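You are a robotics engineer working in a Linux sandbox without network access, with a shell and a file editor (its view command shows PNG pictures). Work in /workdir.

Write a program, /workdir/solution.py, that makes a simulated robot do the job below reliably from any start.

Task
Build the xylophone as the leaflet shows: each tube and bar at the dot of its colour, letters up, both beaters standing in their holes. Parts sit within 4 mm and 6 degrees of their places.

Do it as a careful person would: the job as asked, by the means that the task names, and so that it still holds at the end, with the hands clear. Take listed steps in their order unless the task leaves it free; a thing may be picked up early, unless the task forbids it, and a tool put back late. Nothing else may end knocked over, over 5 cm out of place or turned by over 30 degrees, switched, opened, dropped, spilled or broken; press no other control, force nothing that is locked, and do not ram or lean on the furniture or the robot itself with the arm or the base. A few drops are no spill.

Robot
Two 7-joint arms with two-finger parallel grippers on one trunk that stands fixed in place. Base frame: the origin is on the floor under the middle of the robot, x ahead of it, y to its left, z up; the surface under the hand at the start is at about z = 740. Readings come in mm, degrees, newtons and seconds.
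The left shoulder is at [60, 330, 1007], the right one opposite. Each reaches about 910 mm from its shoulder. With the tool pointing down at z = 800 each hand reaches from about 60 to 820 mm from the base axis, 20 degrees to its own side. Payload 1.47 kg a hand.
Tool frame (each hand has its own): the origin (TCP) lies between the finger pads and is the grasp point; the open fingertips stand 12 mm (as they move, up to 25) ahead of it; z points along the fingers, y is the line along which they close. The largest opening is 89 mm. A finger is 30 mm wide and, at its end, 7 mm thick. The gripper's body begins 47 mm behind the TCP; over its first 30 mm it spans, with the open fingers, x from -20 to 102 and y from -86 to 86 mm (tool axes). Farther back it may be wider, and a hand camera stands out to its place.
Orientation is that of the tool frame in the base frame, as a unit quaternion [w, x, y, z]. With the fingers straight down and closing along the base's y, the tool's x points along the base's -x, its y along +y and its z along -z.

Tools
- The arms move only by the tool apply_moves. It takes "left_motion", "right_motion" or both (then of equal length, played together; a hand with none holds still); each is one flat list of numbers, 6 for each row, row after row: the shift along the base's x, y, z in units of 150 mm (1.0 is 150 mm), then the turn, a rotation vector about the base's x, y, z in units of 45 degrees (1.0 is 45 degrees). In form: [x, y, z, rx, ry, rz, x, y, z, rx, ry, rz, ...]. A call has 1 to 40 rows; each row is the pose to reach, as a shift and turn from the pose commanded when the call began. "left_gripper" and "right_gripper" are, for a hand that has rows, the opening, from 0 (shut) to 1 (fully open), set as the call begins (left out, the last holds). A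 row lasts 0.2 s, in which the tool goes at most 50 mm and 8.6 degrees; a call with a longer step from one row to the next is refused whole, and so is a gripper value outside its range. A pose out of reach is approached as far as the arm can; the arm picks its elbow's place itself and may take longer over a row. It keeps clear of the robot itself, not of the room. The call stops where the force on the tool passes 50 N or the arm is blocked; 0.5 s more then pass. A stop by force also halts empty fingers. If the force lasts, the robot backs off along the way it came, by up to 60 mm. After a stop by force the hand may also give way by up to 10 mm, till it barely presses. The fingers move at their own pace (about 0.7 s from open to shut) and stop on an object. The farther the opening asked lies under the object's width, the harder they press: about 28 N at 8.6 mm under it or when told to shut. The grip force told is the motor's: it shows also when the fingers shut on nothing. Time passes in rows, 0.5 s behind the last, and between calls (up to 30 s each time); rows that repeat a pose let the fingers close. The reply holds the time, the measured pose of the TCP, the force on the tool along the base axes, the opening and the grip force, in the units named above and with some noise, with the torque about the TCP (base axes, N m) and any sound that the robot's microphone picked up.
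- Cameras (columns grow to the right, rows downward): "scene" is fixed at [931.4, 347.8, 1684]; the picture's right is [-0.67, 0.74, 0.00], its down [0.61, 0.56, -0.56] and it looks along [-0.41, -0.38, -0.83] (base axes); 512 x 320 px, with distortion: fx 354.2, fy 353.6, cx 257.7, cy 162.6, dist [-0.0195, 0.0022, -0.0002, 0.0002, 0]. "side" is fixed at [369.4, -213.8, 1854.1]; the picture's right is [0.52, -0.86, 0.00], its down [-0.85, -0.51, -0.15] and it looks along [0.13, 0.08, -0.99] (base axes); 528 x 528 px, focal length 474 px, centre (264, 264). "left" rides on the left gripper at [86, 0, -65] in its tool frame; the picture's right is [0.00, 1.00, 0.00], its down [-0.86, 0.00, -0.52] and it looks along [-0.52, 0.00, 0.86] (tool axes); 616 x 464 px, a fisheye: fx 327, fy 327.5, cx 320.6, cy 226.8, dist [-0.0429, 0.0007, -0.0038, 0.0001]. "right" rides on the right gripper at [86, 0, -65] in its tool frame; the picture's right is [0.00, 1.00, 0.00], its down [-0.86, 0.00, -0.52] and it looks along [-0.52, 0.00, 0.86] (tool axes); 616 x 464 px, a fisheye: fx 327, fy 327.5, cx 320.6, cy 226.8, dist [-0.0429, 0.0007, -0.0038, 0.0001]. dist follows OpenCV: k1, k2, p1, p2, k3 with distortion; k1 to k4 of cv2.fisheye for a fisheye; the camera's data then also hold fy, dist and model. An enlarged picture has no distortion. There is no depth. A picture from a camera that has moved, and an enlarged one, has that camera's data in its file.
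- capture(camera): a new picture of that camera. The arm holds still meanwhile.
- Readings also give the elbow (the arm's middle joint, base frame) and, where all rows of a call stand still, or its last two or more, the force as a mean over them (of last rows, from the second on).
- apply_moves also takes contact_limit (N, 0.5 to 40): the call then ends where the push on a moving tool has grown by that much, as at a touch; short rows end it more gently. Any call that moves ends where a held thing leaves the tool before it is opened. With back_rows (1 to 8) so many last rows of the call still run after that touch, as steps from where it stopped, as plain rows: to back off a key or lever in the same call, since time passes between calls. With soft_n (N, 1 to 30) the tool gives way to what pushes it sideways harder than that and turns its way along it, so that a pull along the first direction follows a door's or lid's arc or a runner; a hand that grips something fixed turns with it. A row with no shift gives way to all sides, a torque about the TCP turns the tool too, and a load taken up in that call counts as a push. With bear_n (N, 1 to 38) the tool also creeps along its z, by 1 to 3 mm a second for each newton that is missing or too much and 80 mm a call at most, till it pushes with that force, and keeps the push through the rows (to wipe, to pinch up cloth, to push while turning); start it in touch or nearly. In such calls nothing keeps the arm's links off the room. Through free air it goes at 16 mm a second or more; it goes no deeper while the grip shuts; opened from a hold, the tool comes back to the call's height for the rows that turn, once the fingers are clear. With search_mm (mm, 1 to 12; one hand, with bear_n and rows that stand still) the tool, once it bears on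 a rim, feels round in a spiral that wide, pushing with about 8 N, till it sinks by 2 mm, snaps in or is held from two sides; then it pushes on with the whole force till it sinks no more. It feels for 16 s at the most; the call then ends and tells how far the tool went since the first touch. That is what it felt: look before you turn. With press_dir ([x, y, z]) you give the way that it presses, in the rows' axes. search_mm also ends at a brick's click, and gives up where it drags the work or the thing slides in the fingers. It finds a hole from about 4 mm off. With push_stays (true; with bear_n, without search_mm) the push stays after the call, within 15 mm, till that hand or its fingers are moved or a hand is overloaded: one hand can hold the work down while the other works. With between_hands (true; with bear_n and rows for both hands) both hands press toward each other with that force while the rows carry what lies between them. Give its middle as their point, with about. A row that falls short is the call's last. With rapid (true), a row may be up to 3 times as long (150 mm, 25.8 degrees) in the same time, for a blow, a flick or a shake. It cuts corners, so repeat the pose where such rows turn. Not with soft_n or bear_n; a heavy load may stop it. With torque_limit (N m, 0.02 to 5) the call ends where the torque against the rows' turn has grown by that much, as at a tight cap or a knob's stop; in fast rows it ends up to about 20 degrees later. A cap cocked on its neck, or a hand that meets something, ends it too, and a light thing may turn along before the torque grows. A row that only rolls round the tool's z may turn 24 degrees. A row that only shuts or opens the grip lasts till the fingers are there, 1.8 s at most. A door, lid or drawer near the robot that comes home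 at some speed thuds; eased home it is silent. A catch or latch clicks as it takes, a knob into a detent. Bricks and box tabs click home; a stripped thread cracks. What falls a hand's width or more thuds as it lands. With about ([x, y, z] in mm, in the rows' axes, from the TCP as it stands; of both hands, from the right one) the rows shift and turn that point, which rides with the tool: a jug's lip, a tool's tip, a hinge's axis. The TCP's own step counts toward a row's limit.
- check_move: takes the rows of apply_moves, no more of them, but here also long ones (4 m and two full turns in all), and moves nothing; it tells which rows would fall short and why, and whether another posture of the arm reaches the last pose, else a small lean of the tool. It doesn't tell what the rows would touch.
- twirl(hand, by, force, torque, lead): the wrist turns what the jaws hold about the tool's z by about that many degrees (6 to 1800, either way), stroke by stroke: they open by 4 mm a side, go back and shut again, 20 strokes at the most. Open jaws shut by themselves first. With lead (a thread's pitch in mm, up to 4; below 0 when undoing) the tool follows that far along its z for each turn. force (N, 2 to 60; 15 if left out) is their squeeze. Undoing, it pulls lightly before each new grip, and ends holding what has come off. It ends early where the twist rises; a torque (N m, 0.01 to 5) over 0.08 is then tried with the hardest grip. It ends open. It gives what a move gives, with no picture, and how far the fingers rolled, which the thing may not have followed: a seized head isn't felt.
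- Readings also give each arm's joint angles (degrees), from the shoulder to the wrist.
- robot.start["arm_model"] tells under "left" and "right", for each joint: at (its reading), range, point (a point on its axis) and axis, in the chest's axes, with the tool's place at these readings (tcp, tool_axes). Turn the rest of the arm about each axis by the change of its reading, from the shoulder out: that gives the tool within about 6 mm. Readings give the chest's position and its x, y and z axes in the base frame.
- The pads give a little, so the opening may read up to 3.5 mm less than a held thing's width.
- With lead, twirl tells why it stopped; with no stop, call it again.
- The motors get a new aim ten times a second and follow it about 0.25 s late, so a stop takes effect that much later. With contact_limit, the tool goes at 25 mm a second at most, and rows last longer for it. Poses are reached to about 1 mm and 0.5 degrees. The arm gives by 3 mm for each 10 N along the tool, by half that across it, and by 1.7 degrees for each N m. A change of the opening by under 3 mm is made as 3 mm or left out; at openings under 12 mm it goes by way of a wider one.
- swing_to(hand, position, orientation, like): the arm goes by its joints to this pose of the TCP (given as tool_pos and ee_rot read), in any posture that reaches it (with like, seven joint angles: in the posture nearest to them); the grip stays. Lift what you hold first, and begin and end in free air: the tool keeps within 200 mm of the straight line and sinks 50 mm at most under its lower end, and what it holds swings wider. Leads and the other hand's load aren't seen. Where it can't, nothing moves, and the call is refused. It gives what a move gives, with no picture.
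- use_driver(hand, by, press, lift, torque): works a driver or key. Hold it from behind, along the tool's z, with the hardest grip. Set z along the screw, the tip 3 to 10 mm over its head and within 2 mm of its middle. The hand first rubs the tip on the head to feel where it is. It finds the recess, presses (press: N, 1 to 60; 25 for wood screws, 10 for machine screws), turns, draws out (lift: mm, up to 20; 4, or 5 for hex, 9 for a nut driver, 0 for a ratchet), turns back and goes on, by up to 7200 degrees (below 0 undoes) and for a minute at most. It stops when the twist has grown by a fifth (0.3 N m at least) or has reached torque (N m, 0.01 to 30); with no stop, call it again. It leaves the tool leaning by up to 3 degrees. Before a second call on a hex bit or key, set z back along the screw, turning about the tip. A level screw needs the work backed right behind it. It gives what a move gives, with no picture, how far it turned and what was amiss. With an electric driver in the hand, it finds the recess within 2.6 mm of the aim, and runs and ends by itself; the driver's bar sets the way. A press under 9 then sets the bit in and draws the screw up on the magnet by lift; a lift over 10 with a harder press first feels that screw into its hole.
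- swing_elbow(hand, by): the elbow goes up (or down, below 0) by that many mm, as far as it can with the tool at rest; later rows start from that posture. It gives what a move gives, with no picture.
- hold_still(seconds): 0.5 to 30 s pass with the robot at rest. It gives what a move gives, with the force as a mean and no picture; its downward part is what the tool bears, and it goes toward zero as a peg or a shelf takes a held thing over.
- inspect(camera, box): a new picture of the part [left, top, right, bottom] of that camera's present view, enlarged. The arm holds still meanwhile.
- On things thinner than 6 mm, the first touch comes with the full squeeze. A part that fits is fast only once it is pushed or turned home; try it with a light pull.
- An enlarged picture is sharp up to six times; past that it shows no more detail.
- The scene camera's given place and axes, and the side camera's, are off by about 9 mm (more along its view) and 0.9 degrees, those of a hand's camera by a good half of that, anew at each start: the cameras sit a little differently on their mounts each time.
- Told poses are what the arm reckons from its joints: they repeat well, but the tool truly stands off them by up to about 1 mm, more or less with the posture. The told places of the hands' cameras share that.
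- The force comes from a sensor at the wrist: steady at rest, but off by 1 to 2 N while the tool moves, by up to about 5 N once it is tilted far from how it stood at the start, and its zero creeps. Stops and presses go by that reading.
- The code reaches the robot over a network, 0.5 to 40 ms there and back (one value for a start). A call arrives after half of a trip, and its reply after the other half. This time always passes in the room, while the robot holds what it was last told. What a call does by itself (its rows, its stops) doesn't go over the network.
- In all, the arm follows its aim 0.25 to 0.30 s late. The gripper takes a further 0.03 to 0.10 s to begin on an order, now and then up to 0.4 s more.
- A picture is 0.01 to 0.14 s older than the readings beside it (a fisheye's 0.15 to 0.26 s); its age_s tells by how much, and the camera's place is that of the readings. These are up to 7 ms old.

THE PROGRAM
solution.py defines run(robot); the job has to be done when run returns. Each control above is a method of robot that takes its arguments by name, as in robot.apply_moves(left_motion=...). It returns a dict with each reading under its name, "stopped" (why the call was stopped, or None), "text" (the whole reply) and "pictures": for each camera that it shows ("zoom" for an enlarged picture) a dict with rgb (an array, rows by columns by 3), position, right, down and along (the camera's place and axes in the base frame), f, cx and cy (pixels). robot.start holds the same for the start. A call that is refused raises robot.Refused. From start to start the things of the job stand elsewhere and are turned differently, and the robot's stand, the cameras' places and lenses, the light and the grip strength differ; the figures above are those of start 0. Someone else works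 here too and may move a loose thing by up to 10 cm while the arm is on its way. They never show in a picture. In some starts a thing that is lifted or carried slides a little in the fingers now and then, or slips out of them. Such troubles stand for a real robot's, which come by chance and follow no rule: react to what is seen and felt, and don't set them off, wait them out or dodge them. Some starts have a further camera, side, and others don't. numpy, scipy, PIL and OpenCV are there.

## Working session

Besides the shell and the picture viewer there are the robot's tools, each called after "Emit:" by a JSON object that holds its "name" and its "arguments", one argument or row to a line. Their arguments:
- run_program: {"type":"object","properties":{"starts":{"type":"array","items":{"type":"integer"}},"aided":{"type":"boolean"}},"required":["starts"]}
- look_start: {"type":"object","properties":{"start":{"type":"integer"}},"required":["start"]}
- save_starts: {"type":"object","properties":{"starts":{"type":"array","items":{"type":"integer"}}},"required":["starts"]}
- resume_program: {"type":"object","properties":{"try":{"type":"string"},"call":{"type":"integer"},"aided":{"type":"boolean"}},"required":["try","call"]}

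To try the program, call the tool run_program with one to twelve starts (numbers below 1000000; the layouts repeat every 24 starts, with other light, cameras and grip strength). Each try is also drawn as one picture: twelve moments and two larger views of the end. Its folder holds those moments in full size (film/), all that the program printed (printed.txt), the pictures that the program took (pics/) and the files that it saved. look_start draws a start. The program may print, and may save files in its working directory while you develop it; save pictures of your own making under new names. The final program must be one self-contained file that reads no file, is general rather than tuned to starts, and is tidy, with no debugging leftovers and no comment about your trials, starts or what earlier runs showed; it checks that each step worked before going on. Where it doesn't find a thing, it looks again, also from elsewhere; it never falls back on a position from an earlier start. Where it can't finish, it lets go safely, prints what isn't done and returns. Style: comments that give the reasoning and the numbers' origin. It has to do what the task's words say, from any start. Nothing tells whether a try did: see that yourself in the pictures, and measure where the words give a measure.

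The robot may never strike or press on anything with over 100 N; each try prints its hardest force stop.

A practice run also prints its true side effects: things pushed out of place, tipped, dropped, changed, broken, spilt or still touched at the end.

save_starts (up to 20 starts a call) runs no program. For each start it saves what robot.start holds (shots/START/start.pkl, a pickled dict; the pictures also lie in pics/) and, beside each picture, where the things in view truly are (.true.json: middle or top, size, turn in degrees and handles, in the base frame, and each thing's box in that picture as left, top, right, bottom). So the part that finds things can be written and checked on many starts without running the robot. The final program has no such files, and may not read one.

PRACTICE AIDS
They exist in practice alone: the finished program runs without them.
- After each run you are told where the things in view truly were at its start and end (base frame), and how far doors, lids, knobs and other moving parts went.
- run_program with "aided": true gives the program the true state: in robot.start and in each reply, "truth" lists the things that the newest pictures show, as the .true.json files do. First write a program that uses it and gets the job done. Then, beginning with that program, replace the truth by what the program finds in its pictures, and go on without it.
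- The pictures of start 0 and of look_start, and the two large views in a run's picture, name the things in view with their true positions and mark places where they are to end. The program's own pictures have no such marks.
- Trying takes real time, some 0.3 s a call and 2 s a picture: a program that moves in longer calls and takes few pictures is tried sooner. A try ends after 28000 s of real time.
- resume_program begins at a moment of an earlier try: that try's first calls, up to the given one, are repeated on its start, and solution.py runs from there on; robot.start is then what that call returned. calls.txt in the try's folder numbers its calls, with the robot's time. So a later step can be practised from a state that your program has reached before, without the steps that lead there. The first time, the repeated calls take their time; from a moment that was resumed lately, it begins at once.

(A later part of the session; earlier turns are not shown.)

```bash
cd /workdir && cat src/d_parts.py
```

```text
# ---------------------------------------------------------------- the parts

def ring(radius, z, n=12):
    return arc(Z * z, radius, ANY, n)[:, :3]


def rim(eye, radius, z, face, n):
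    """The edge where a cylinder about z meets its end face, which looks up (1) or down (-1)."""
    edges = arc(Z * z, radius, PAINT_ENDS, n)
    to_eye = eye - edges[:, :3]
    wall_seen, face_seen = (to_eye * edges[:, 6:9]).sum(1) > 0, to_eye[:, 2] * face > 0
    edges[wall_seen & face_seen, 9] = ANY
    edges[wall_seen != face_seen, 8] = face
    return edges[wall_seen | face_seen]


# A way to hold a part: its pose in the tool's frame, the distance of the pads, and a cost.
Grip = namedtuple("Grip", "T span cost")


def pinch(point, attitude, bearing, tilt, depth, span, cost):
    """A grip on that point of a part that lies turned by attitude.

    The pads' lowest corner goes so deep below the point, which stays 8 mm from their side.
    """
    x, a = -np.clip(tilt / 4, -7, 7), np.radians(abs(tilt))
    z = fingertip(span) - (depth - (15 - abs(x)) * np.sin(a)) / np.cos(a)
    return Grip(pose((x, 0, z)) @ inv(tool_axes(bearing, tilt)) @ attitude @ pose(-point), span, cost)


class Part:
    """What tubes, bars and beaters have in common.

    T is the pose last seen, None if unknown; the part's z points up when it is built in. Its
    leads are the points that enter first, and travel is the way from there to its place.
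    """

    spins = range(0, 360, 15)       # turns about its z that change nothing
    skews = [0]                     # how askew the hand may come; the closing fingers then turn it
    leanings = [turn(Y, a) for a in (68, 110, 45, 135, 14)]     # how it may lie against things
    floor = TABLE + 3               # between the table and the boards on it
    lift = 30.0                     # takes it clear of what it stands in
    leeway = [(0, np.eye(4))]       # the leans with which it may go in, and their costs
    play = [3, 1, 3, 0.7, 3, 0.7]   # how it may sit off in the fingers, in the tool's axes
    clearance = 0.75                # to each side, between its leads and the frame
    # From where it enters to where it is first measured, clear of the pins if the frame has moved.
    lookout = Z * 50

    def __init__(self, slot, name, last_seen):
        self.slot, self.name, self.last_seen = slot, name, np.array(last_seen, float)
        self.T, self.seated = None, False
        self.missed = []            # the tool's poses at which it couldn't be taken or put
        self.fumbles = 0            # how often in a row it couldn't be taken
        self.stood = []             # where it has been and couldn't be taken to its place from

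    def lose(self, where):
        self.T, self.last_seen = None, where[:2]

    def points(self, T):
        return np.vstack([solid.surface(8) for solid in self.solids(T)])

    def resting(self, attitude, level):
        """Its pose, turned so, with its middle over x = y = 0 and its lowest point on the level."""
        T = attitude @ pose(-self.middle)
        return raised(T, level - self.points(T)[:, 2].min())

    def rests(self):
        """How it can rest on the table, the way in which it comes first."""
        return [self.resting(attitude, self.floor) for attitude in self.attitudes]

    def odd_rests(self):
        """Where else a fall can leave it: in a hole, on the frame or on other parts, leaning."""
        levels = (DECK, DECK + Frame.RAIL_TOP, DECK + Frame.PIN_TOP, TABLE + 35)
        return [raised(np.eye(4), DECK + self.place[2, 3]),
                *(self.resting(A, level) for level in levels for A in self.attitudes),
                *(self.resting(A, level) for level in (self.floor, DECK) for A in self.leanings)]

    def yaws(self, rest, step):
        return np.arange(0, self.spins[1] if abs(rest[2, 2]) > 0.999 else 360, step)

    def template(self, rest):
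        """Its stuff where it shows from above, and none of it round about."""
        on, off = self.outline(rest)
        return [(self.stuff, apply(rest, on), 1.0), (self.stuff, apply(rest, off), -0.7)]

    def in_sight(self, view, T, screens):
        """The share of its edges that the picture can show."""
        return view.sees(apply(T, self.edges(apply(inv(T), view.eye))[:, :3]), screens).mean()

    def likeness(self, view, T, screens):
        """How much its upper side looks like its stuff. Its walls reflect what lies round it."""
        upper = apply(T, self.outline(T)[0])
        shares = {c: view.share(c, upper, screens) for c in {*COLOURS, self.stuff}}
        return shares.pop(self.stuff) - max(shares.values()) / 2        # in the shade, yellow is half orange

    def right_way(self, view, T, screens):
        """The pose, put right where the shape alone leaves it open."""
        return T

    def judge(self, view, guess, screens):
        """Fits it near the guess. Returns a mark from 0 to 1 and the pose."""
        def stands(T, lean):
            return len(self.spins) > 2 and abs(T[2, 2]) > np.cos(np.radians(lean))

        def plumb_fit(T):
            plumb = pose(T[:3, 3]) @ turn(X, 0 if T[2, 2] > 0 else 180)
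            return Fit(view, self, plumb, [10, 10, 3, 0.3, 0.3, 1], 5, screens)

        # A picture hardly tells how a round part leans, but one that stands is nearly always plumb.
        if stands(guess, 4):
            fit = plumb_fit(guess)
        else:
            fit = Fit(view, self, guess, [8] * 6, 5, screens)
            if 0.3 < fit.support < 0.9:
                fit = max(fit, Fit(view, self, fit.T, [8] * 6, 5, screens), key=lambda f: f.support)
            if stands(fit.T, 16) and (plumb := plumb_fit(fit.T)).support > fit.support - 0.15:
                fit = plumb
        mark = (fit.support * ramp(self.likeness(view, fit.T, screens), 0, 0.25)
                * ramp(self.in_sight(view, fit.T, screens), 0.2, 0.6))
        # Where it was seen before, clear edges are enough: glare or the fingers may hide the paint.
        if guess is self.T and fit.support > 0.82 and fit.count > 40 and norm(gap(guess, fit.T)[:3]) < 10:
            mark = fit.support
        # The distance is what a picture tells worst, and nothing lies below the table's top.
        sight = view.eye - apply(fit.T, self.middle)
        sunk = max(0, TABLE - self.points(fit.T)[:, 2].min())
        return (mark * ramp(sunk, 30, 12),
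                self.right_way(view, pose(sight * sunk / sight[2]) @ fit.T, screens))

    def shake(self, view, mark, T, screens):
        """A fit may settle in a wrong attitude; so it is begun anew from all round, while that helps."""
        while 0.2 < mark < 0.88:
            away = unit(apply(T, self.middle) - view.eye)
            turns = [np.eye(4), *(turn(axis, a) for axis in (X, Y) for a in (13, -13, 27, -27))]
            guesses = [pose(away * d) @ T @ pose(self.middle) @ A @ pose(-self.middle)
                       for A in turns for d in (8, -6)]
            best = max((self.judge(view, guess, screens) for guess in guesses), key=lambda s: s[0])
            if best[0] < mark + 0.05:
                break
            mark, T = best
        return mark, T

    def sightings(self, view, rest, centre, radius, screens):
        """Marks and poses of what looks most like it, resting that way near the centre."""
        yaws = self.yaws(rest, 15 if rest[2, 2] > 0.9 and len(self.spins) > 2 else 6)
        spots = scan(view, self.template(rest), centre, radius, yaws, 2.5, 5, screens[:1])
        return [self.judge(view, pose((x, y, 0)) @ turn(Z, yaw) @ rest, screens)
                for score, x, y, yaw in spots if score > 0.2]

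    def sits(self, view, place, screens):
        """Whether it is seen in its place, and its pose.

        Level and so low, it can only be in its hole or on its pins, whose play is under 2 mm.
        """
        fit = Fit(view, self, place, [4, 4, 4, 3, 3, 3], 6, screens)
        T = self.right_way(view, fit.T, screens)
        off = gap(place, T)
        return fit.support > 0.65 and norm(off[:2]) < 8 and abs(off[2]) < 4.5 and norm(off[3:]) < 4.5, T


class Tube(Part):
    """Origin: the middle of its open top. It hangs in its hole by the collar."""

    LENGTHS = (86.0, 77.0, 68.0, 57.0, 51.0, 43.0)
    COLLAR, COLLAR_HEIGHT, BODY, BORE = 16.5, 13.5, 13.25, 11.4     # radii, but for the height
    BOTTOM = 2.0

    def __init__(self, slot):
        super().__init__(slot, f"{COLOURS[slot]} tube", (560, 250))
        self.length = self.LENGTHS[slot]
        self.paint = self.stuff = COLOURS[slot]
        self.middle = -Z * self.length / 2
        self.place = pose((Frame.SLOT_X[slot], 0, self.COLLAR_HEIGHT))
        self.travel = self.length - self.COLLAR_HEIGHT
        self.leads = np.array([[0, 0, -self.length]])
        lying = turn(Y, 90 + np.degrees((self.BODY - self.COLLAR) / self.travel))
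        self.attitudes = [np.eye(4), lying, turn(X, 180)]
        # Costs and attitudes in which it may be set down for a new grip, which comes from +x.
        self.stands = [(0, np.eye(4)), (10, lying)]

    def solids(self, T):
        return [cylinder(T, self.COLLAR, -self.COLLAR_HEIGHT, 0),
                cylinder(T, self.BODY, -self.length, -self.COLLAR_HEIGHT)]

    def edges(self, eye):
        floor = arc(Z * (self.BOTTOM - self.length), self.BORE, STARK, 36)
        mouth = eye + (floor[:, :3] - eye) * eye[2] / (eye[2] - floor[:, 2:3])
        floor = floor[(norm(mouth, axis=1) < self.BORE - 1.2) & (eye[2] > 0)]
        edges = [rim(eye, self.COLLAR, 0, 1, 48), flanks(eye, self.COLLAR, -self.COLLAR_HEIGHT, 0, PAINT_ENDS)]
        if eye[2] > 0.15 * norm(eye):
            edges.append(arc(0 * Z, self.BORE, BRIGHTER, 36))
        # Where the floor shows through the mouth, it tells best how the tube leans: the outer
        # wall is then seen at a graze, and mirrors what lies behind it.
        if len(floor) < 8:
            edges += [rim(eye, self.BODY, -self.length, -1, 48),
                      flanks(eye, self.BODY, -self.length, -self.COLLAR_HEIGHT, PAINT_ENDS, 2.5)]
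        edges = np.vstack(edges)
        behind = hidden(eye, edges[:, :3] + edges[:, 6:9] * 0.5, self.solids(np.eye(4)), -0.1)
        return np.vstack([edges[~behind], floor])

    def outline(self, rest):
        if rest[2, 2] > 0.85:
            return ring(14, 0), np.vstack([ring(21, 0), ring(5, 0, 4)])
        if rest[2, 2] < -0.85:
            return np.vstack([ring(9, -self.length), ring(14, -7)]), ring(22, -self.length)
        z, up = np.linspace(-self.length + 4, -4, 6), turn(Z, heading(rest[2]))
        return (apply(up, np.vstack([grid([10], [-8, 0, 8], z), grid([8], [-13, 13], [-4, -9])])),
                apply(up, np.vstack([grid([0], [-21, 21], z), grid([0], [-17, 17], z[:2]),
                                     grid([0], [-8, 0, 8], [7, -self.length - 7])])))

    def grips(self):
        collar, span = -Z * self.COLLAR_HEIGHT / 2, 2 * self.COLLAR
        # Standing, by the collar at the pads' ends, so that the fingers clear the rails.
        # Next to a wall it goes off the pads' middle, so that they don't stand out beyond it.
        grips = [Grip(pose((x, 0, z + x * np.tan(np.radians(tilt)))) @ inv(tool_axes(0, tilt)), span,
                      cost + abs(x) / 2) for x in (0, 5, -5) for tilt, z, cost in
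                 ((33, 14, 0), (41, 14, 0.3), (24, 13, 0.6), (48, 15, 1), (10, 12, 1.5), (31, 20, 3),
                  (0, 14, 3), (-7, 14, 3.5), (-15, 14, 4))]
        grips += [pinch(collar, turn(Y, 90), bearing, tilt, depth, span, cost + (11 - depth) / 2)
                  for bearing, tilt, cost in LYING for depth in (11, 7)]
        # Upended, by its foot; or end to end, where it lies along a wall.
        grips += [pinch(Z * (6 - self.length), turn(X, 180), 0, tilt, 11, 2 * self.BODY, 5)
                  for tilt in (55, 65, -33)]
        return grips + [pinch(self.middle, turn(Y, 90), bearing, 15, 9, self.length, 7)
                        for bearing in (90, -90) if self.length < OPEN - 8]


# Bearings, tilts and costs of grips on a round part that lies with its top toward +x. Standing
# it up is a quarter turn: the hand leans to one side first, as far as the camera's bracket lets
# it, and ends leaning to the other. The last four only serve to turn it round on the table.
LYING = ((0, -35, 2), (0, -29, 2.3), (0, -20, 3.5), (180, 55, 3), (180, 63, 3.3),
         (0, 31, 4), (180, 31, 4), (0, 5, 4.5), (180, 5, 4.5))


class Bar(Part):
    """Origin: the middle of the face with the letter; y runs along the bar."""

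    LENGTHS = (190.0, 179.0, 169.0, 155.0, 147.0, 134.0)
    WIDTH, THICK, HOLE = 32.0, 14.0, 3.6
    spins = (0, 180)
    skews = (0, 15, -15, 25, -25, 35, -35)      # so the hand's tilt gains reach across the bar
    attitudes = [np.eye(4), turn(Y, 24), turn(Y, 90)]
    leanings = [turn(X, pitch) @ turn(Y, roll) for pitch, roll in
                ((18, 0), (0, 55), (38, 0), (15, 30), (15, -30), (60, 0), (25, 90))]
    # Flat; rolled or steep, to topple on its back when let go; or letter down, to be turned round.
    stands = [(0, np.eye(4)), (8, turn(Y, 45)), (8, turn(Y, -45)),
              *((pitch / 4, turn(X, pitch)) for pitch in (52, 62, 72)), (25, turn(Z, 90) @ turn(Y, 180))]
    floor = TABLE + 8               # the rack's rails are 13 mm high
    travel = Frame.PIN_TOP - Frame.RAIL_TOP
    leeway = [(0, np.eye(4)), (3, turn(Y, 7)), (3, turn(Y, -7))]
    play = [3, 1.5, 3, 4, 4, 4]
    clearance = 1.6

    def __init__(self, slot):
        super().__init__(slot, f"{COLOURS[slot]} bar", (620, -300))
        self.length = self.LENGTHS[slot]
        self.paint = self.stuff = COLOURS[slot]
        self.place = pose((Frame.SLOT_X[slot], 0, Frame.RAIL_TOP + self.THICK))
        self.leads = grid([0], Frame.PIN_Y[slot] * np.array([1, -1]), [-self.THICK])
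        self.middle = -Z * self.THICK / 2
        self.half = np.array([self.WIDTH, self.length, self.THICK]) / 2
        self.lookout = Z * self.length / 2      # clear of the pins even if it has swung down

    def solids(self, T):
        return [Solid(T, self.middle - self.half, self.middle + self.half)]

    def edges(self, eye):
        faces = [s * axis for axis in (X, Y, Z) for s in (1, -1)]
        # How wide each face looks, in mm. The far edge of a mere sliver can't be told apart.
        shown = [(unit(eye - self.middle - n * self.half) @ n) * (self.WIDTH if n[2] else self.THICK)
                 for n in faces]
        edges = []
        for (a, wide_a), (b, wide_b) in itertools.combinations(zip(faces, shown), 2):
            if a @ b == 0 and max(wide_a, wide_b) > 4:
                corner, along = self.middle + (a + b) * self.half, np.cross(a, b) * self.half
                if min(wide_a, wide_b) > 0:
                    outward, look = (b if wide_a > wide_b else a), ANY
                else:
                    outward, look = a + b, PAINT_ENDS
                edges.append(line(corner - along * 0.95, corner + along * 0.95, outward, look,
                                  4 if along[1] else 2.5))
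        for z, wide in ((0, shown[4]), (-self.THICK, shown[5])):
            if wide > 8:
                edges += [arc((0, y, z), self.HOLE, BRIGHTER, 14) for y in self.leads[:, 1]]
        return np.vstack(edges)

    def outline(self, rest):
        y = np.array([-0.46, -0.36, -0.17, 0.17, 0.36, 0.46]) * self.length
        ends = np.array([-1, 1]) * (self.length / 2 + 8)
        if abs(rest[2, 2]) > 0.5 * abs(rest[2, 0]):
            z = [0 if rest[2, 2] > 0 else -self.THICK]
            return grid([-11, 11], y, z), np.vstack([grid([-24, 24], y, z), grid([-10, 0, 10], ends, z)])
        x = [np.sign(rest[2, 0]) * self.WIDTH / 2]
        return grid(x, y, [-4, -10]), np.vstack([grid(x, y, [8, -22]), grid(x, ends, [-4, -7, -10])])

    def right_way(self, view, T, screens):
        """Its shape is the same either way up; only the white letter tells."""
        over = T @ pose(2 * self.middle) @ turn(Y, 180)
        facing, other = (T, over) if apply(inv(T), view.eye)[2] > self.middle[2] else (over, T)
        patch = apply(facing, grid(np.arange(-8, 9), np.arange(-7, 8), [0]))
        if angle(view.eye - facing[:3, 3], facing[:3, 2]) > 62 or not view.sees(patch, screens).all():
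            return T
        pale = np.sqrt(view.sample("rgb", view.project(patch).reshape(17, 15, 2))).min(2)
        # Thin pale strokes: a letter gives 0.11 and more, plain paint 0.06 at most.
        strokes = np.percentile(cv2.morphologyEx(pale, cv2.MORPH_TOPHAT, np.ones((7, 7))), 90)
        if strokes > 0.08:
            return facing
        return other if strokes < 0.05 and np.median(pale) < 0.85 else T     # unless glare hides it

    def grip(self, side, along, tilt, lean, depth, cost):
        """Across the bar, from the side that a turn about its length brings up, and tilted along
        it. At no lean the fingers' lowest corner goes so deep below that side."""
        top = turn(Y, side)
        height, width = np.abs(top[:3, 2]) @ self.half, 2 * np.abs(top[:3, 0]) @ self.half
        sine, cosine = np.sin(np.radians(tilt)), np.cos(np.radians(tilt))
        hand = (pose(self.middle + Y * along) @ top @ turn(Z, 90) @ turn(X, lean)
                @ pose((-14 * sine, 0, height - depth + 15 * sine + fingertip(width) * cosine))
                @ tool_axes(0, tilt))
        bite = depth - width / 2 * np.sin(np.radians(abs(lean)))       # of the higher finger
        cost += (abs(tilt - 31) / 30 + abs(lean) / 6 + abs(along) / 40
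                 + 3 * ramp(bite, 14, 2) + 20 * ramp(bite, 5, 2) ** 2)
        return Grip(inv(hand), 2 * np.abs(hand[:3, 1]) @ self.half, cost)

    def grips(self):
        # A lean gains reach or suits a bar that lies rolled; the pads then pinch two opposite
        # edges, and friction holds them. One that lies letter down is taken steeply by an end.
        end, product = self.length / 2 - 20, itertools.product
        ways = [*product([0], (0, -25, 25), (31, 44, 54, 16, 0), (0, 6, -6, 11, -11, 16, -16, 20, -20),
                         (14, 11, 8), [0]),
                *product([0], (0, -25, 25), (31, 50), (19, -19, 27, -27, 35, -35), (19, 16), [1]),
                *product([0], (end, -end), (31, 50, 5), (0, 14, -14), (11, 8), [1]),
                *product([90, -90], (0, end, -end), (31, 50, 5), (0, 20, -20), [13], [4]),
                *product([180], [-end], (64, 56, 48), [0], [11], [1]),
                *product([180], (0, end, -end), (31, 50, 5), (0, 14, -14), [11], [3])]
        return [self.grip(*way) for way in ways]


class Beater(Part):
    """Origin: the middle of its ball."""

    BALL, SHAFT, length = 11.8, 3.5, 173.0          # two radii, and from the origin to the tip
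    attitudes = [np.eye(4), turn(Y, 87.2)]
    stands = [((87 - lean) / 2, turn(Y, lean)) for lean in (87.2, 72, 57)]
    travel = Frame.SOCKET_DEPTH
    lift = 50.0
    middle = 0 * Z
    paint, stuff = "wood", "dark"

    def __init__(self, slot, board):
        super().__init__(slot, f"beater {slot + 1}", (690, 280))
        self.board = board
        socket = Frame.SOCKETS[slot]
        self.place = pose(socket + Z * (self.length - self.travel))
        self.leads = np.array([[0, 0, -self.length]])
        # Its tip hardly shows against the deck, but well against the purple bar, beside the letter.
        self.lookout = np.array([Frame.SLOT_X[5], socket[1] * 0.6, 54]) - socket
        self.ball, self.shaft = Shape(self.ball_edges, None), Shape(self.shaft_edges, None)
        self.tip = Shape(self.tip_edges, self.paint)

    def solids(self, T):
        return [cylinder(T, self.BALL, -8, 8), cylinder(T, 9, -self.BALL, self.BALL),
                cylinder(T, self.SHAFT, -self.length, -self.BALL)]

    def ball_edges(self, eye):
        seen = min(self.BALL / norm(eye), 0.9)
        circle = arc(Z * self.BALL * seen, self.BALL * np.sqrt(1 - seen ** 2), BRIGHTER, 40)
        return placed_edges(turn(Z, heading(eye)) @ turn(Y, angle(Z, eye)), circle)

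    def shaft_edges(self, eye, top=-BALL):
        edges = flanks(eye, self.SHAFT, -self.length, top, ANY, 6)
        return edges[norm(np.cross(unit(edges[:, :3] - eye), eye), axis=1) > 1.1 * self.BALL]

    def tip_edges(self, eye):
        end = arc(-Z * self.length, self.SHAFT, PAINT_ENDS, 30, heading(eye), 150)
        end[:, 8] = -1
        lower = self.shaft_edges(eye, -130)
        return np.vstack([end, lower]) if len(lower) else lower        # or the ball hides it

    def edges(self, eye):
        return np.vstack([self.ball_edges(eye), self.shaft_edges(eye)])

    def outline(self, rest):
        level = pose(axes=rest[:3, :3].T)
        return apply(level, np.vstack([ring(9, 0), ring(4, 0, 4)])), apply(level, ring(17, 0))

    def judge(self, view, guess, screens):
        # It can only stand in a hole, which keeps it plumb and hides its end.
        if guess[2, 2] > 0.8:
            guess = guess if guess[2, 2] > 0.999 else pose(guess[:3, 3])
            screens = [*screens, cylinder(guess, 20, -self.length - 10, self.travel - self.length)]
        mark, T = super().judge(view, guess, screens)
        ball = Fit(view, self.ball, T, [1] * 6, 1, screens)     # any two lines could pass for the shaft
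        # Lying, its shadow makes the ball look larger, and so up to 12 mm higher, than it is.
        level = self.board.level(T[:3, 3])
        if abs(T[2, 2]) < 0.25 and T[2, 3] < level + 26:
            sight = (T[:3, 3] - view.eye) / (T[2, 3] - view.eye[2])
            lying = turn(Z, heading(T[:3, 2])) @ self.attitudes[1]
            guess = pose(T[:3, 3] + sight * (level + self.BALL - T[2, 3])) @ lying
            T = Fit(view, self, guess, [4, 4, 0.3, 0.3, 0.3, 4], 3, screens).T
        # It can't stand on its ball, which would roll away.
        return mark * ramp(ball.support * ball.count, 8, 20) * (T[2, 2] > -0.8), T

    def sightings(self, view, rest, centre, radius, screens):
        """First the ball, then the direction in which a strip of wood leads away from it."""
        sightings = []
        for score, x, y, _ in scan(view, self.template(rest), centre, radius, [0], 2.5, 5, screens[:1]):
            ball = Fit(view, self.ball, pose((x, y, 0)) @ rest, [10] * 6, 5, screens)
            if score < 0.2 or ball.support < 0.6:
                continue
            start = raised(rest, ball.T[2, 3] - rest[2, 3])
            shaft, beside = (apply(start, grid([0], y, np.arange(-20, -self.length, -12)))
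                             for y in ([0], [-10, 10]))
            layers = [("wood", shaft, 1), ("wood", beside, -0.5), ("uneven", shaft, 0.5),
                      ("uneven", beside, -0.5)]
            x, y = ball.T[:2, 3]
            ways = scan(view, layers, (x, y), 0, np.arange(0, 360, 1.5), 2, 3) if rest[2, 2] < 0.99 else [[0]]
            sightings += [self.judge(view, pose((x, y, 0)) @ turn(Z, way[-1]) @ start, screens) for way in ways]
        return sightings

    def sits(self, view, place, screens):
        """It can't stand there but in its hole, whose play lets the ball stray by 5 mm."""
        ball = Fit(view, self.ball, place, [6, 6, 3, 1, 1, 1], 7, screens)
        off = gap(place, ball.T)
        return ball.support > 0.6 and norm(off[:2]) < 9 and abs(off[2]) < 5, ball.T

    def grips(self):
        # By the ball. Held upright at tilts of 36 to 58 degrees, it would hide its tip.
        span = 2 * self.BALL
        grips = [Grip(pose(Z * 12) @ inv(tool_axes(0, tilt)), span, cost)
                 for tilt, cost in ((15, 0), (24, 0.3), (31, 1.5))]
        # Lying, also by the shaft; far down it only to turn it round, as the ball blocks the view.
        for down, depth, width, extra, ways in (
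                (0, 9, span, 0, LYING[1:]), (0, 6, span, 1.5, LYING[1:]), (0, 3, span, 6, LYING[1:]),
                (45, 7, 7, 2, LYING[1:]), (45, 2.5, 7, 5, LYING[1:]),
                (90, 5, 7, 4, LYING[5:]), (90, 2, 7, 7, LYING[5:]), (125, 3.5, 7, 7, LYING[5:])):
            grips += [pinch(-Z * down, turn(Y, 90), bearing, tilt, depth, width, cost + extra)
                      for bearing, tilt, cost in ways]
        return grips
```

```bash
cd /workdir && cat src/e_arm.py src/f_plan.py; cat t18.py dbg.py; cat build.py dev_tail.py x1.py lg.sh
```

```text
# ---------------------------------------------------------------- the hand

CAMERA = np.array([86.0, 0.0, -65.0])       # in the tool's frame
SIGHT = np.array([-0.517, 0.0, 0.856])
OPEN = 89.0


def fingertip(width):
    """How far the tips stand ahead of the TCP: they swing on 55 mm links, from 12 to 25 mm."""
    return np.sqrt(55.0 ** 2 - (width / 2 - 9) ** 2) - 30.0


def finger_solids(T, width):
    """Pad, backing plate, knuckle and outer link of both fingers, as seen from the side."""
    tip, inner = fingertip(width), width / 2
    solids = []
    for s in (1, -1):
        solids += [Solid(T, (-15, s * inner, tip - 38), (15, s * (inner + 7), tip)),
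                   Solid(T, (-12, s * (inner + 7), tip - 40), (12, s * (inner + 13), tip - 7)),
                   Solid(T, (-18, s * (inner + 2), -47), (18, s * (inner + 20), tip - 38)),
                   Solid(T, (-14, s * (inner + 20), -75), (14, s * (inner + 43), tip - 50))]
    return solids


def body_solids(T):
    """The gripper's body, the camera on its bracket and the wrist."""
    return [Solid(T, (-22, -52, -77), (22, 52, -47)), Solid(T, (-46, -56, -160), (40, 56, -77)),
            Solid(T, (40, -25, -110), (104, 25, -47)), cylinder(T, 55, -300, -160)]


def tool_axes(azimuth, tilt, lean=0.0):
    """Fingers down, camera on the azimuth's side; the fingers then tilted toward that side
    (at 31 degrees the camera looks straight down) and leaned across it."""
    return turn(Z, azimuth) @ turn(X, lean) @ turn(Y, -tilt) @ turn(X, 180)


@functools.lru_cache(None)
def hand_points(width):
    """Points all over the hand, in the tool's frame; closest on the fingers' ends."""
    fingers = finger_solids(np.eye(4), width)
    return np.vstack([*(solid.surface(step) for solid, step in zip(fingers, (4, 4, 9, 12) * 2)),
                      *(solid.surface(22) for solid in body_solids(np.eye(4)))])


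def azimuth(T):
    return wrap(heading(T[:3, 1]) + 90)


def backed(T, distance):
    """The tool drawn upward along its pads, so that they don't brush what lies between them."""
    return pose(unit(Z - T[:3, 1] * T[2, 1]) * distance) @ T


class Setback(Exception):
    """A step didn't work out."""


class Lost(Setback):
    """A part is nowhere to be seen."""


class Arm:
    """One arm with its gripper and camera."""

    # From the arm model: the last joint lies 247 mm behind the TCP and 76 mm beside the wrist;
    # upper arm and forearm measure 298 and 351 mm, and their sum is the longest stretch.
    HAND, OFFSET, UPPER, FORE = 247.0, 76.0, 298.0, 351.0
    LONGEST = UPPER + FORE - 9

    def __init__(self, robot, readings, side):
        self.robot, self.readings, self.side = robot, readings, side
        chest = pose(readings["chest position"], np.transpose(readings["chest axes"]))
        self.shoulder = apply(chest, readings["arm_model"][side]["point"][0])
        self.sign = np.sign(self.shoulder[1])
        self.home = pose((430, self.sign * 450, TABLE + 360)) @ tool_axes(0, 25)
        self.mount, self.white = np.zeros(6), None

    @property
    def tool(self):
        w, *xyz = self.readings[f"{self.side}_ee_rot"]
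        return pose(self.readings[f"{self.side}_tool_pos"], Rotation.from_quat([*xyz, w]).as_matrix())

    @property
    def width(self):
        return self.readings[f"{self.side}_width"]

    @property
    def holds(self):
        """Whether shut fingers have something between them; a beater's shaft is the thinnest."""
        return self.width > 2.5

    def wrist(self, T):
        """Where the wrist is for that pose of the tool, counted from the shoulder."""
        axis = T[:3, 2]
        last = T[:3, 3] - self.HAND * axis - self.shoulder
        return last - self.OFFSET * unit(last - axis * (last @ axis))

    def twist(self, T):
        """About the last joint's angle, which ends at 175 degrees each way."""
        return wrap(azimuth(T) - heading(T[:3, 3] - self.HAND * T[:3, 2] - self.shoulder))

    def forearm(self, T):
        """The wrist's place and the direction from it to the elbow, which is taken to be up;
        then the angles by which the hand is bent down and aside from the forearm's own axis."""
        wrist = self.wrist(T)
        stretch, out = norm(wrist), unit(wrist)
        cosine = min(1.0, (self.FORE ** 2 + stretch ** 2 - self.UPPER ** 2) / (2 * self.FORE * stretch))
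        back = unit(Z - out * out[2]) * np.sqrt(1 - cosine ** 2) - out * cosine
        # That axis points 13 degrees lower than the line from the elbow.
        across = unit(np.cross(wrist, Z))
        under = np.cross(across, back) * np.cos(np.radians(13)) + back * np.sin(np.radians(13))
        return self.shoulder + wrist, back, *np.degrees(np.arcsin([under, across] @ T[:3, 2]))

    def strain(self, T):
        """0 for a pose that the arm takes easily, more near its limits, infinite beyond them."""
        if T[2, 2] > -0.2:
            return np.inf
        wrist, _, down, aside = self.forearm(T)
        stretch, twist = norm(wrist - self.shoulder), abs(self.twist(T))
        if not 190 < stretch < self.LONGEST or twist > 150:
            return np.inf
        # With the hand in line with the forearm or above it, the wrist flips and loses reach.
        bend = np.hypot(down, aside) if down > 0 else abs(aside) + down / 2
        return (2 * ramp(stretch, 590, self.LONGEST) ** 2 + ramp(twist, 20, 150)
                + 8 * ramp(bend, 38, 5) ** 2)

    def flips(self, A, B):
        """Whether the hand passes above the forearm's line on its way from A to B."""
        (down_a, aside_a), (down_b, aside_b) = (self.forearm(T)[2:] for T in (A, B))
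        return aside_a * aside_b < 0 and down_a + down_b < 30

    def room(self, poses, width, solids):
        """The least distance, up to 30, of the hand at these poses and of the arm from the solids."""
        T = poses[0]
        wrist, back, down, aside = self.forearm(T)
        wrists = [wrist]
        if down < 10 - abs(aside) / 4:      # flipped, it hangs below the last joint
            wrists.append(T[:3, 3] - self.HAND * T[:3, 2] - self.OFFSET * unit(Z - T[:3, 2] * T[2, 2]))
        hand = np.vstack([apply(P, hand_points(round(width))) for P in poses])
        # The forearm is 55 mm in radius, and the wrist's housing stands out by 80.
        return min(clearance(hand, solids, 30), clearance(wrist + np.outer([70, 140], back), solids) - 55,
                   clearance(np.array(wrists), solids, 112) - 82)

    def within_reach(self, T):
        """T, drawn toward the shoulder as far as it takes."""
        for _ in range(60):
            if norm(self.wrist(T)) < self.LONGEST:
                break
            T = pose(5 * unit((self.shoulder - T[:3, 3]) * [1, 1, 0])) @ T
        return T

    def viewpoint(self, target, bearing, tilt, distance):
        """The tool's pose that aims the camera at the target; bearing 0 is from the shoulder."""
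        axes = tool_axes(heading(target - self.shoulder) + bearing, tilt)
        return self.within_reach(pose(target - apply(axes, CAMERA + SIGHT * distance)) @ axes)

    def between(self, A, B, step):
        """Rows of poses from A to B. The tool's axis takes the shortest way, and the roll about
        it the way that stays within the last joint's range."""
        shift = B[:3, 3] - A[:3, 3]
        swing = unit(np.cross(A[:3, 2], B[:3, 2])) * angle(A[:3, 2], B[:3, 2])
        expected = self.twist(A) - self.twist(B)
        roll = expected + wrap(heading((inv(turn(swing, 1) @ A) @ B)[:2, 0]) - expected)
        n = int(max(norm(shift) / step, np.hypot(norm(swing), roll) / min(7.5, step / 2))) + 1
        return [nudge(A, np.r_[shift, swing] * t) @ turn(Z, roll * t) for t in np.arange(1, n + 1) / n]

    def call(self, name, **arguments):
        try:
            reply = getattr(self.robot, name)(**arguments)
        except self.robot.Refused as refusal:
            raise Setback(f"the robot refused: {refusal}") from refusal
        self.readings.update(reply)
        return reply["stopped"] and reply["stopped"].split(";")[0]

    def play(self, start, path, opening=None, **options):
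        rows = [gap(start, T) / [150, 150, 150, 45, 45, 45] for T in path]
        if opening is not None:
            options[f"{self.side}_gripper"] = min(1.0, float(opening) / OPEN)
        return self.call("apply_moves", **{f"{self.side}_motion": np.ravel(rows).tolist()}, **options)

    def move(self, *waypoints, step=40.0, **options):
        """Goes straight from pose to pose. Returns why it was stopped, or None."""
        path = [self.tool]
        for goal in waypoints:
            if norm(gap(path[-1], goal)) > 0.01 or len(path) == 1:
                path += self.between(path[-1], goal, step)
        path += path[-1:] * 2       # the arm and its pictures lag by up to 0.55 s
        for i in range(0, len(path) - 1, 22):       # 22 rows stay below half a turn
            stopped = self.play(path[i], path[i + 1:i + 23], **options)
            if stopped:
                return stopped
        return None

    def set_fingers(self, opening):
        """Three rows leave the fingers time for a late start."""
        self.play(self.tool, [self.tool] * 3, opening)

    def swing(self, T):
        """Goes by the joints into the posture with the elbow up and the wrist bent down."""
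        x, y, z, w = Rotation.from_matrix(T[:3, :3]).as_quat().tolist()
        like = [-self.sign * heading(self.wrist(T)), 0, 0, 100, 0, 90, self.sign * self.twist(T)]
        try:
            return self.call("swing_to", hand=self.side, position=T[:3, 3].tolist(),
                             orientation=[w, x, y, z], like=[float(joint) for joint in like])
        except Setback:
            return self.move(T)

    def look(self):
        picture = self.robot.capture(camera=self.side)["pictures"][self.side]
        if self.white is None:
            self.white = white_of(picture["rgb"])
        own = finger_solids(self.tool, self.width) + body_solids(self.tool)[:1]
        return View(picture, self.mount, self.white, own)

    def enlarge(self, view, point):
        """What lies round the point in the view just taken, 3.3 times as large."""
        half, size = 92, np.array(view.rgb.shape[1::-1])
        middle = np.clip(view.project(point), half, size - half).astype(int)
        reply = self.robot.inspect(camera=self.side, box=np.r_[middle - half, middle + half].tolist())
        return View(reply["pictures"]["zoom"], self.mount, self.white, view.screens)


# ---------------------------------------------------------------- choosing a grip

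HOVER = 60.0        # above the grip: the fingers are clear and the camera is close
SLACKEN = 6.0       # the fingers open by this much to let go; bars lie only 14 mm apart
# Where parts may be left: 50 mm inside the table's near and right edges, and before the leaflet.
ROOM = Solid(np.eye(4), (495, -320, 0), (820, 500, 2000))
HANDY = 700.0       # beyond this x, the hands reach only some of the grips

# The tool's pose at the part and the fingers' opening on the way there. Then either a grip (with
# the puts on the table, if it can't go to its place directly) or the shift by which it is dragged.
Plan = namedtuple("Plan", "cost arm tool opening grip stands drag", defaults=(None, None, None))
# The part's pose when it is down, and how far above that it may be, or is to be, let go.
Put = namedtuple("Put", "cost goal drop")


def cheapest(options, examine, bound=np.inf):
    """Examines (least possible cost, option) pairs in turn till none can beat the best."""
    best = None
    for least, option in sorted(options, key=lambda pair: pair[0]):
        if least >= bound:
            break
        result = examine(least, option, bound)
        if result and result.cost < bound:
            best, bound = result, result.cost
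    return best


def effort(arm, start, T, lift):
    """The arm's strain at T and above it. Turning costs a little, so that a choice is kept."""
    strain = arm.strain(T)
    if strain == np.inf:
        return strain
    return max(strain, arm.strain(raised(T, lift))) + norm(gap(start, T)[3:]) / 150


def reluctance(part, T):
    """What has failed once would likely fail again."""
    return 7 * sum(norm(gap(T, missed)) < 20 for missed in part.missed)


def best_pick(arm, part, grip, solids, bound):
    def examine(cost, option, _):
        T, wider = option
        if arm.room([T], grip.span, solids) < 0.5:
            return None
        if wider and clearance(part.points(raised(T @ grip.T, 5)), solids) < 3:
            return None
        for margin in (16, 8):
            opening = min(grip.span + wider + margin, OPEN)
            free = arm.room([backed(T, d) for d in (0, 18, 40, 80)], opening, solids)
            if free > 1.5:
                cost += 2 * ramp(free, 6, 1.5) + ramp(margin, 16, 8) + reluctance(part, T)
                return Plan(cost, arm, T, opening, grip)
        return None

    options = []
    for spin, skew in itertools.product(part.spins, [s for s in part.skews if abs(s) / 6 < bound]):
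        T = part.T @ turn(Z, spin) @ inv(grip.T)
        if skew:
            pivot = pose(apply(T, (-8 * np.sign(T[2, 0]), 0, 18)))      # where the pads meet it
            T = pivot @ turn(Z, skew) @ inv(pivot) @ T
        options.append((abs(skew) / 6 + effort(arm, arm.tool, T, part.lift), (T, 0.75 * abs(skew))))
    return cheapest(options, examine, bound)


def best_put(arm, start, part, grip, puts, solids, bound=np.inf):
    """The best of the puts, spun as suits the arm and let go as low as the hand has room for."""
    def examine(cost, put, _):
        for drop in np.arange(0, put.drop + 0.1, 2):
            T = raised(put.goal, drop) @ inv(grip.T)
            if all(arm.room([backed(T, d)], grip.span + SLACKEN, solids) > 1.5 for d in (0, 12, 30, 60)):
                cost += drop / 5 + 4 * arm.flips(start, T) + reluctance(part, put.goal @ inv(grip.T))
                return Put(cost, put.goal, drop)
        return None

    options = []
    for spin in part.spins:
        spun = turn(Z, spin)
        hand = spun @ inv(grip.T)
        options += [(put.cost + effort(arm, start, put.goal @ hand, part.travel + 10),
                     put._replace(goal=put.goal @ spun)) for put in puts if put.cost < bound]
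    return cheapest(options, examine, bound)


def best_drag(arm, part, solids):
    """A way to draw the part into the open, with the shut fingers' tips pressed on its top."""
    points = part.points(part.T)
    middle = points.mean(0)
    axis = np.linalg.svd(points - middle, full_matrices=False)[2][0]
    along, extent = heading(axis), (points - middle) @ axis
    # What it rests on is not in its way.
    beside = [s for s in solids if s.high[2] > points[:, 2].min() + 6]

    def gaps(shift):
        return clearance((points + shift)[:, None], beside, 50)

    def examine(cost, option, _):
        T, shift = option
        if arm.strain(pose(shift) @ T) < np.inf and arm.room([pose(shift * t) @ T for t in (0.3, 0.6, 1)], 0, solids) > 2:
            return Plan(cost, arm, T, 14, drag=shift)
        return None

    shifts = []
    for yaw, distance in itertools.product(along + np.arange(0, 360, 22.5), (20, 48, 90)):
        shift = turn(Z, yaw)[:3, 0] * distance
        if all(gaps(shift * t).min() > min(0, gaps(0).min()) - 2 for t in np.linspace(0.2, 1, 5)):
            outlying = max(0, ROOM.distance(middle + shift) + 20, (middle + shift)[0] - HANDY - 40)
            again = sum(norm(middle + shift - spot) < 30 for spot in part.stood)
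            shifts.append(((50 - gaps(shift).mean()) / 2 + outlying / 5 + distance / 20 + 10 * again, shift))
    options = []
    for yaw, tilt, lean in itertools.product(along + np.arange(0, 360, 30), (0, 31, 50, -20), (0, 22, -22, 40, -40)):
        axes = tool_axes(yaw, tilt, lean)
        hand = apply(axes, hand_points(0))
        tip = hand[hand[:, 2] < hand[:, 2].min() + 1].mean(0)
        for extra, at in zip((2, 0, 2), np.linspace(extent.min() + 12, extent.max() - 12, 3)):
            T = pose(np.r_[(middle + at * axis)[:2], points[np.abs(extent - at) < 8, 2].max()] - tip) @ axes
            least = extra + abs(tilt) / 60 + abs(lean) / 20 + effort(arm, arm.tool, T, HOVER)
            if least < np.inf and arm.room([T], 0, solids) > 2 and arm.room([backed(T, HOVER)], 14, solids) > 2:
                options += [(least + reluctance(part, T) + cost, (T, shift)) for cost, shift in shifts]
    return cheapest(options, examine)
from dbg import *
# replay searches: run view part
r=Run(sys.argv[1]); p0=sys.argv[2].replace('_',' ')
for i in map(int,sys.argv[3:]):
    J=r.job(i); p=[q for q in J.parts if q.name==p0][0]; v=r.view(i); t0=time.time()
    if p.T is None: m,T=J.spot(v,p,v.eye,250,p.rests()+p.odd_rests()); k='spot'
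    else: m=J.look_closely(v,p); T=p.T; k='close'
    print(i,k,round(m,2),T is not None and (T[:3,3].round(),T[:3,2].round(2)),round(time.time()-t0,1),flush=True)
from lib import *
import sys,os
PARTS=[*[Tube(i) for i in range(6)],*[Bar(i) for i in range(6)],Beater(0,Board()),Beater(1,Board())]; BY={p.name:p for p in PARTS}; BY['frame']=Frame()
class Run:
    def __init__(s,name):
        s.dir=sorted(glob.glob(f'/workdir/runs/{name}*'))[0]; s.V,s.F=pickle.load(open(s.dir+'/log.pkl','rb'))
        s.files=sorted((f for f in glob.glob(s.dir+'/pics/*.png') if not os.path.basename(f).startswith('000')),key=lambda f:int(os.path.basename(f).split('_')[0]))
        s.files=s.files[len(s.files)-len(s.V):]
    def view(s,i):
        d=s.V[i]; pic=dict(d['pic'],rgb=cv2.imread(s.files[i])[...,::-1].copy())
        v=View(pic,d['mount'],d['white'],finger_solids(d['tool'],d['width'])+body_solids(d['tool'])[:1]); v.d=d; return v
    def screens(s,i,name):
        d=s.V[i]; out=[] if name=='frame' or d['frame'] is None else Frame().solids(d['frame'])
        for p,(T,_) in zip(PARTS,d['parts']):
            if T is not None and p.name!=name: out+=p.solids(T)
        return out
    def job(s,i):
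        import types
        st=int(s.dir.split('start')[-1].split('_')[0]); J=Job(types.SimpleNamespace(start=pickle.load(open(f'/workdir/shots/{st%24}/start.pkl','rb'))))
        d=s.V[i]; J.frame.T=d['frame']
        for p,(T,x) in zip(J.parts,d['parts']): p.T,p.seated=T,x
        for a in (J.left,J.right):
            T=d['tool'] if a.side==d['side'] else a.home; x,y,z,w=Rotation.from_matrix(T[:3,:3]).as_quat()
            a.readings.update({a.side+'_tool_pos':T[:3,3],a.side+'_ee_rot':[w,x,y,z],a.side+'_width':d['width']})
        J.arm=getattr(J,d['side']); J.grip=d['grip'] and Grip(*d['grip']); J.even[:]=d['even'] if d.get('even',np.zeros(1)).shape==J.even.shape else 30; J.board.slab=[Solid(T,-h,h) for T,h in d.get('board',[])]; J.board.block=[Solid(T,-h,h) for T,h in d.get('block',[])]; return J
    def best(s,i,name):
        f=[f for f in s.F if f[0]==i and f[1]==name]; return max(f,key=lambda f:f[3]*min(1,f[4]/60)) if f else None
def crop(v,fit,size=400,pad=1.25):
    uv=v.project(apply(fit.T,fit.points)); c=(uv.max(0)+uv.min(0))/2; r=max(20,(uv.max(0)-uv.min(0)).max()/2*pad); k=size/(2*r)
    M=np.array([[k,0,size/2-k*c[0]],[0,k,size/2-k*c[1]]]); im=cv2.warpAffine((np.clip(v.rgb,0,1)*255).astype(np.uint8),M,(size,size),flags=cv2.INTER_CUBIC)
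    for P,col in fitpts(fit):
        for u in v.project(P): cv2.circle(im,tuple(np.round((u@M[:,:2].T+M[:,2])*8).astype(int)),9,col,-1,cv2.LINE_AA,3)
    return im
def label(im,t): cv2.putText(im,t,(4,14),0,.45,(255,255,0),1,cv2.LINE_AA); return im
if __name__=='__main__':
    ims=[]; r=None
    for a in sys.argv[1:]:
        if ':' not in a: r=Run(a); continue
        i,name=a.split(':'); i=int(i); v=r.view(i); name=name.replace('_',' ')
        if not name: ims.append(label(draw(v,[]),a)); continue
        b=r.best(i,name)
        if b is None: print("no fit",a); continue
        f=Fit(v,BY[name],b[2],[.01]*6,1,r.screens(i,name)); ims.append(label(crop(v,f),f'{a} {f.support:.2f}'))
    sheet(ims,4 if max(i.shape[1] for i in ims)<500 else 3,'a')
import glob,sys
s=''.join(open(f).read() for f in sorted(glob.glob('/workdir/src/[a-y]_*.py')))
if 'final' not in sys.argv: s+=open('/workdir/dev_tail.py').read()
for a in sys.argv[1:]:
    if a.endswith('.py'): s+='\n'+open(a).read()
compile(s,'solution.py','exec'); open('/workdir/solution.py','w').write(s); print(len(s.split('\n')),'lines')


# ======================================================== development tracing
import pickle, time as _time, traceback, builtins
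_L=[]; _V=[]; _F=[]; _J=[None]
def _n(*a):
    _L.append(' '.join(str(x) for x in a))
def _r(v,k=1): return '['+' '.join('%g'%(x+0) for x in np.round(np.asarray(v,float),k))+']'
def _wrap(cls,name,after=None,before=None):
    f=getattr(cls,name)
    def g(self,*a,**k):
        if before: before(self,*a,**k)
        r=f(self,*a,**k)
        if after: after(self,r,*a,**k)
        return r
    setattr(cls,name,g)
_calls=[0]; CAP=[1100,1000]
def _call(s,r,name,**k):
    _calls[0]+=1; R=s.readings
    if _calls[0]>CAP[0] or _time.process_time()>CAP[1]: raise RuntimeError('development cap')
    _n(f"  #{_calls[0]} {s.side[0]} {name[:5]} n{len(k.get(s.side+'_motion',[]))//6}",{a:(round(b,2) if isinstance(b,float) else b) for a,b in k.items() if 'motion' not in a and a not in('position','orientation','like','hand')} or '',R[s.side+'_tool_pos'],'F',R[s.side+'_wrist_force'],'w',s.width,'q',[int(x) for x in R[s.side+'_joint angles']],'t',R['time_s'],r or '')
    if 'short' in R['text'] or 'thud' in R['text']: _n('   TEXT',[l for l in R['text'].split('\n') if 'short' in l or 'thud' in l])
_wrap(Arm,'call',_call)
class _Tap:
    def __init__(s,robot): s._r=robot; s.start=robot.start; s.Refused=robot.Refused; s.truth=None
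    def __getattr__(s,k): return getattr(s._r,k)
    def capture(s,**k):
        r=s._r.capture(**k); _calls[0]+=1; s.truth=r.get('truth'); s.pic={a:b for a,b in r['pictures'][k['camera']].items() if a!='rgb'}; return r
    def inspect(s,**k):
        r=s._r.inspect(**k); _calls[0]+=1; s.pic={a:b for a,b in r['pictures']['zoom'].items() if a!='rgb'}; return r
def _look(s,v,*a):
    v.id=len(_V); _V.append(dict(side=s.side,pic=s.robot.pic,mount=s.mount,white=s.white,tool=s.tool,width=s.width,truth=s.robot.truth,call=_calls[0],frame=_J[0].frame.T,even=_J[0].even.astype(np.uint8),block=[(b.T,b.half) for b in _J[0].board.block],board=[(b.T,b.half) for b in _J[0].board.slab],parts=[(p.T,p.seated) for p in _J[0].parts],grip=getattr(_J[0],'grip',None) and tuple(_J[0].grip)))
    _n(f"  #{_calls[0]} VIEW {v.id}")
_wrap(Arm,'look',_look); _wrap(Arm,'enlarge',_look)
def _fit(s,r,view,shape,guess,*a,**k):
    _F.append((view.id,getattr(shape,'name',type(shape).__name__.lower()) if not isinstance(shape,Shape) else shape.edges.__name__.split('_')[0],s.T,s.support,s.count))
_wrap(Fit,'__init__',_fit)
def _tr(part,T):
    t=_V[-1]['truth']
    if not t or T is None: return ''
    name=part.name.replace('tube','resonator') if 'beater' not in part.name else 'xylophone beater'
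    c=apply(T,part.middle if 'beater' not in part.name else (0,0,-80.5)); q=[x for x in t if x['name']==name]
    if not q: return 'truth?'
    q=min(q,key=lambda x:norm(c-x['centre'])); return f"err{_r(c-q['centre'],0)} tilt{angle(T[:3,2],Z):.0f}/{q['tilt']}"
_wrap(Scene,'calibrate_camera',lambda s,r,arm:_n('CAL',arm.side,_r(arm.mount,2),'frame',_r(s.frame.T[:3,3]),round(heading(s.frame.T[:3,0]),1)))
_wrap(Scene,'spot',lambda s,r,v,part,c,rad,rests,*a,**k:_n(' SPOT' if len(rests)>6 else ' spot','v%d'%v.id,part.name,round(r[0],2),r[1] is not None and _r(r[1][:3,3],0),_tr(part,r[1])))
_wrap(Scene,'look_closely',lambda s,r,v,part:_n(' close','v%d'%v.id,round(r,2),part.T is not None and _r(part.T[:3,3],0),_tr(part,part.T)))
_old=[None,None]
_wrap(Scene,'follow_frame',lambda s,r,*a:_n(' frame',r,round(_F[-1][3],2),_F[-1][4],_r(gap(_old[0],s.frame.T),2)),lambda s,*a:_old.__setitem__(0,s.frame.T))
def _gd(T): return f"az{azimuth(T):.0f} tilt{np.degrees(np.arctan2(T[2,0],-T[2,2])):.0f} lean{np.degrees(np.arcsin(T[2,1])):.0f}"
_wrap(Job,'pick',None,lambda s,part,r:_n(' PICK',round(r.cost,1),r.arm.side[0],_gd(r.tool),'open',round(r.opening),'STAGE' if r.stands else 'direct'))
_wrap(Job,'drag',None,lambda s,part,r:_n(' DRAG',round(r.cost,1),r.arm.side[0],_gd(r.tool),_r(r.drag,0)))
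def _bs(v,part): 
    f=[f for f in _F if f[0]==v.id and f[1] in (part.name,'ball')]; return f"{f[0][3]:.2f}/{f[0][4]}"+(f" best{max(x[3] for x in f):.2f}" if len(f)>1 else '') if f else '-'
_wrap(Job,'measure_grip',lambda s,r,v,part:_n(' grip','v%d'%v.id,_bs(v,part),_r(gap(_old[0],s.grip.T)),_tr(part,s.arm.tool@s.grip.T)),lambda s,*a:_old.__setitem__(0,s.grip.T))
_wrap(Job,'steer',lambda s,r,*a,**k:k.get('step')==1.5 and _n(' peck','MISS' if r else 'in',_gd(s.arm.tool)))
_wrap(Job,'measure_tip',lambda s,r,v,part:_n(' tip','v%d'%(len(_V)-1),_r(gap(_old[0],s.grip.T)),'sup %.2f'%max(f[3] for f in _F if f[0]==len(_V)-1 and f[1]=='tip'),'socket %.2f'%_F[-1][3],_r(gap(_old[1],s.frame.T)[:2]),_tr(part,s.arm.tool@s.grip.T)),lambda s,*a:_old.__setitem__(slice(0,2),[s.grip.T,s.frame.T]))
_wrap(Job,'let_go',lambda s,r,part:_n(' let go',_r(part.T[:3,3],0),'tilt',round(angle(part.T[:3,2],Z))))
_wrap(Scene,'check',lambda s,r,v,part:_n(' CHECK' if part.seated else ' CHECK-NO','v%d'%v.id,part.name,round(_F[-1][3],2),_r(gap(s.frame.T@part.place,_F[-1][2])),_tr(part,_F[-1][2])))
_wrap(Job,'install',None,lambda s,part:part.seated or _n('INSTALL',part.name,'call',_calls[0],'cpu',round(_time.process_time())))
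_wrap(Job,'__init__',lambda s,r,*a:_J.__setitem__(0,s))
_wrap(Setback,'__init__',lambda s,r,*a:_n('SETBACK #%d'%_calls[0],*a))
def inject(chance,seed,most=2):
    """development only: lets the part fall somewhere on the way"""
    rng=np.random.default_rng(seed); go=Scene.go; carry=Scene.carry; state={'on':False}; count={}
    def carry2(s,goal,load=(),*a):
        key=sum(p.seated for p in s.parts)
        state['on']=bool(load) and norm(gap(s.arm.tool,goal)[:3])>90 and count.get(key,0)<most and rng.random()<(chance if key<12 else 2*chance)
        count[key]=count.get(key,0)+state['on']
        carry(s,goal,load,*a)
    def go2(s,*w,**k):
        if not state['on']: return go(s,*w,**k)
        state['on']=False; i=int(rng.integers(1,max(2,len(w)*0.6))); go(s,*w[:i],**k); s.arm.move(*w[i:i+3],opening=s.arm.width+10,**k); s.arm.set_fingers(0)
        _n('INJECT at',_r(s.arm.tool[:3,3],0)); raise Setback('injected drop')
    Scene.carry=carry2; Scene.go=go2
_run=run
def run(robot):
    try: DEV(_Tap(robot)) if 'DEV' in globals() else _run(_Tap(robot))
    except Exception: _n(traceback.format_exc()); print(traceback.format_exc()[-700:])
    _n('END call',_calls[0],'cpu',round(_time.process_time()))
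    open('log.txt','w').write('\n'.join(_L)+'\n'); pickle.dump((_V,_F),open('log.pkl','wb'))
_wrap(Scene,'note_board',lambda s,r:_n('BOARD',s.board.block and (_r(s.board.block[0].T[:2,3]),round(heading(s.board.block[0].T[:3,0]),1),round(_F[-1][3],2),_F[-1][4])))
def DEV(robot):
    inject(0.25, int(abs(robot.start['left_tool_pos'][0])*10), 1)
    _run(robot)
#!/bin/bash
# lg.sh run [pattern] : condensed log
for d in /workdir/runs/$1; do echo "== $d"; grep -v "^  #" $d/log.txt | grep -v "^ spot\|astray\|^ frame True" | sed 's/np.float64//g' | cut -c1-${2:-150}; done
```

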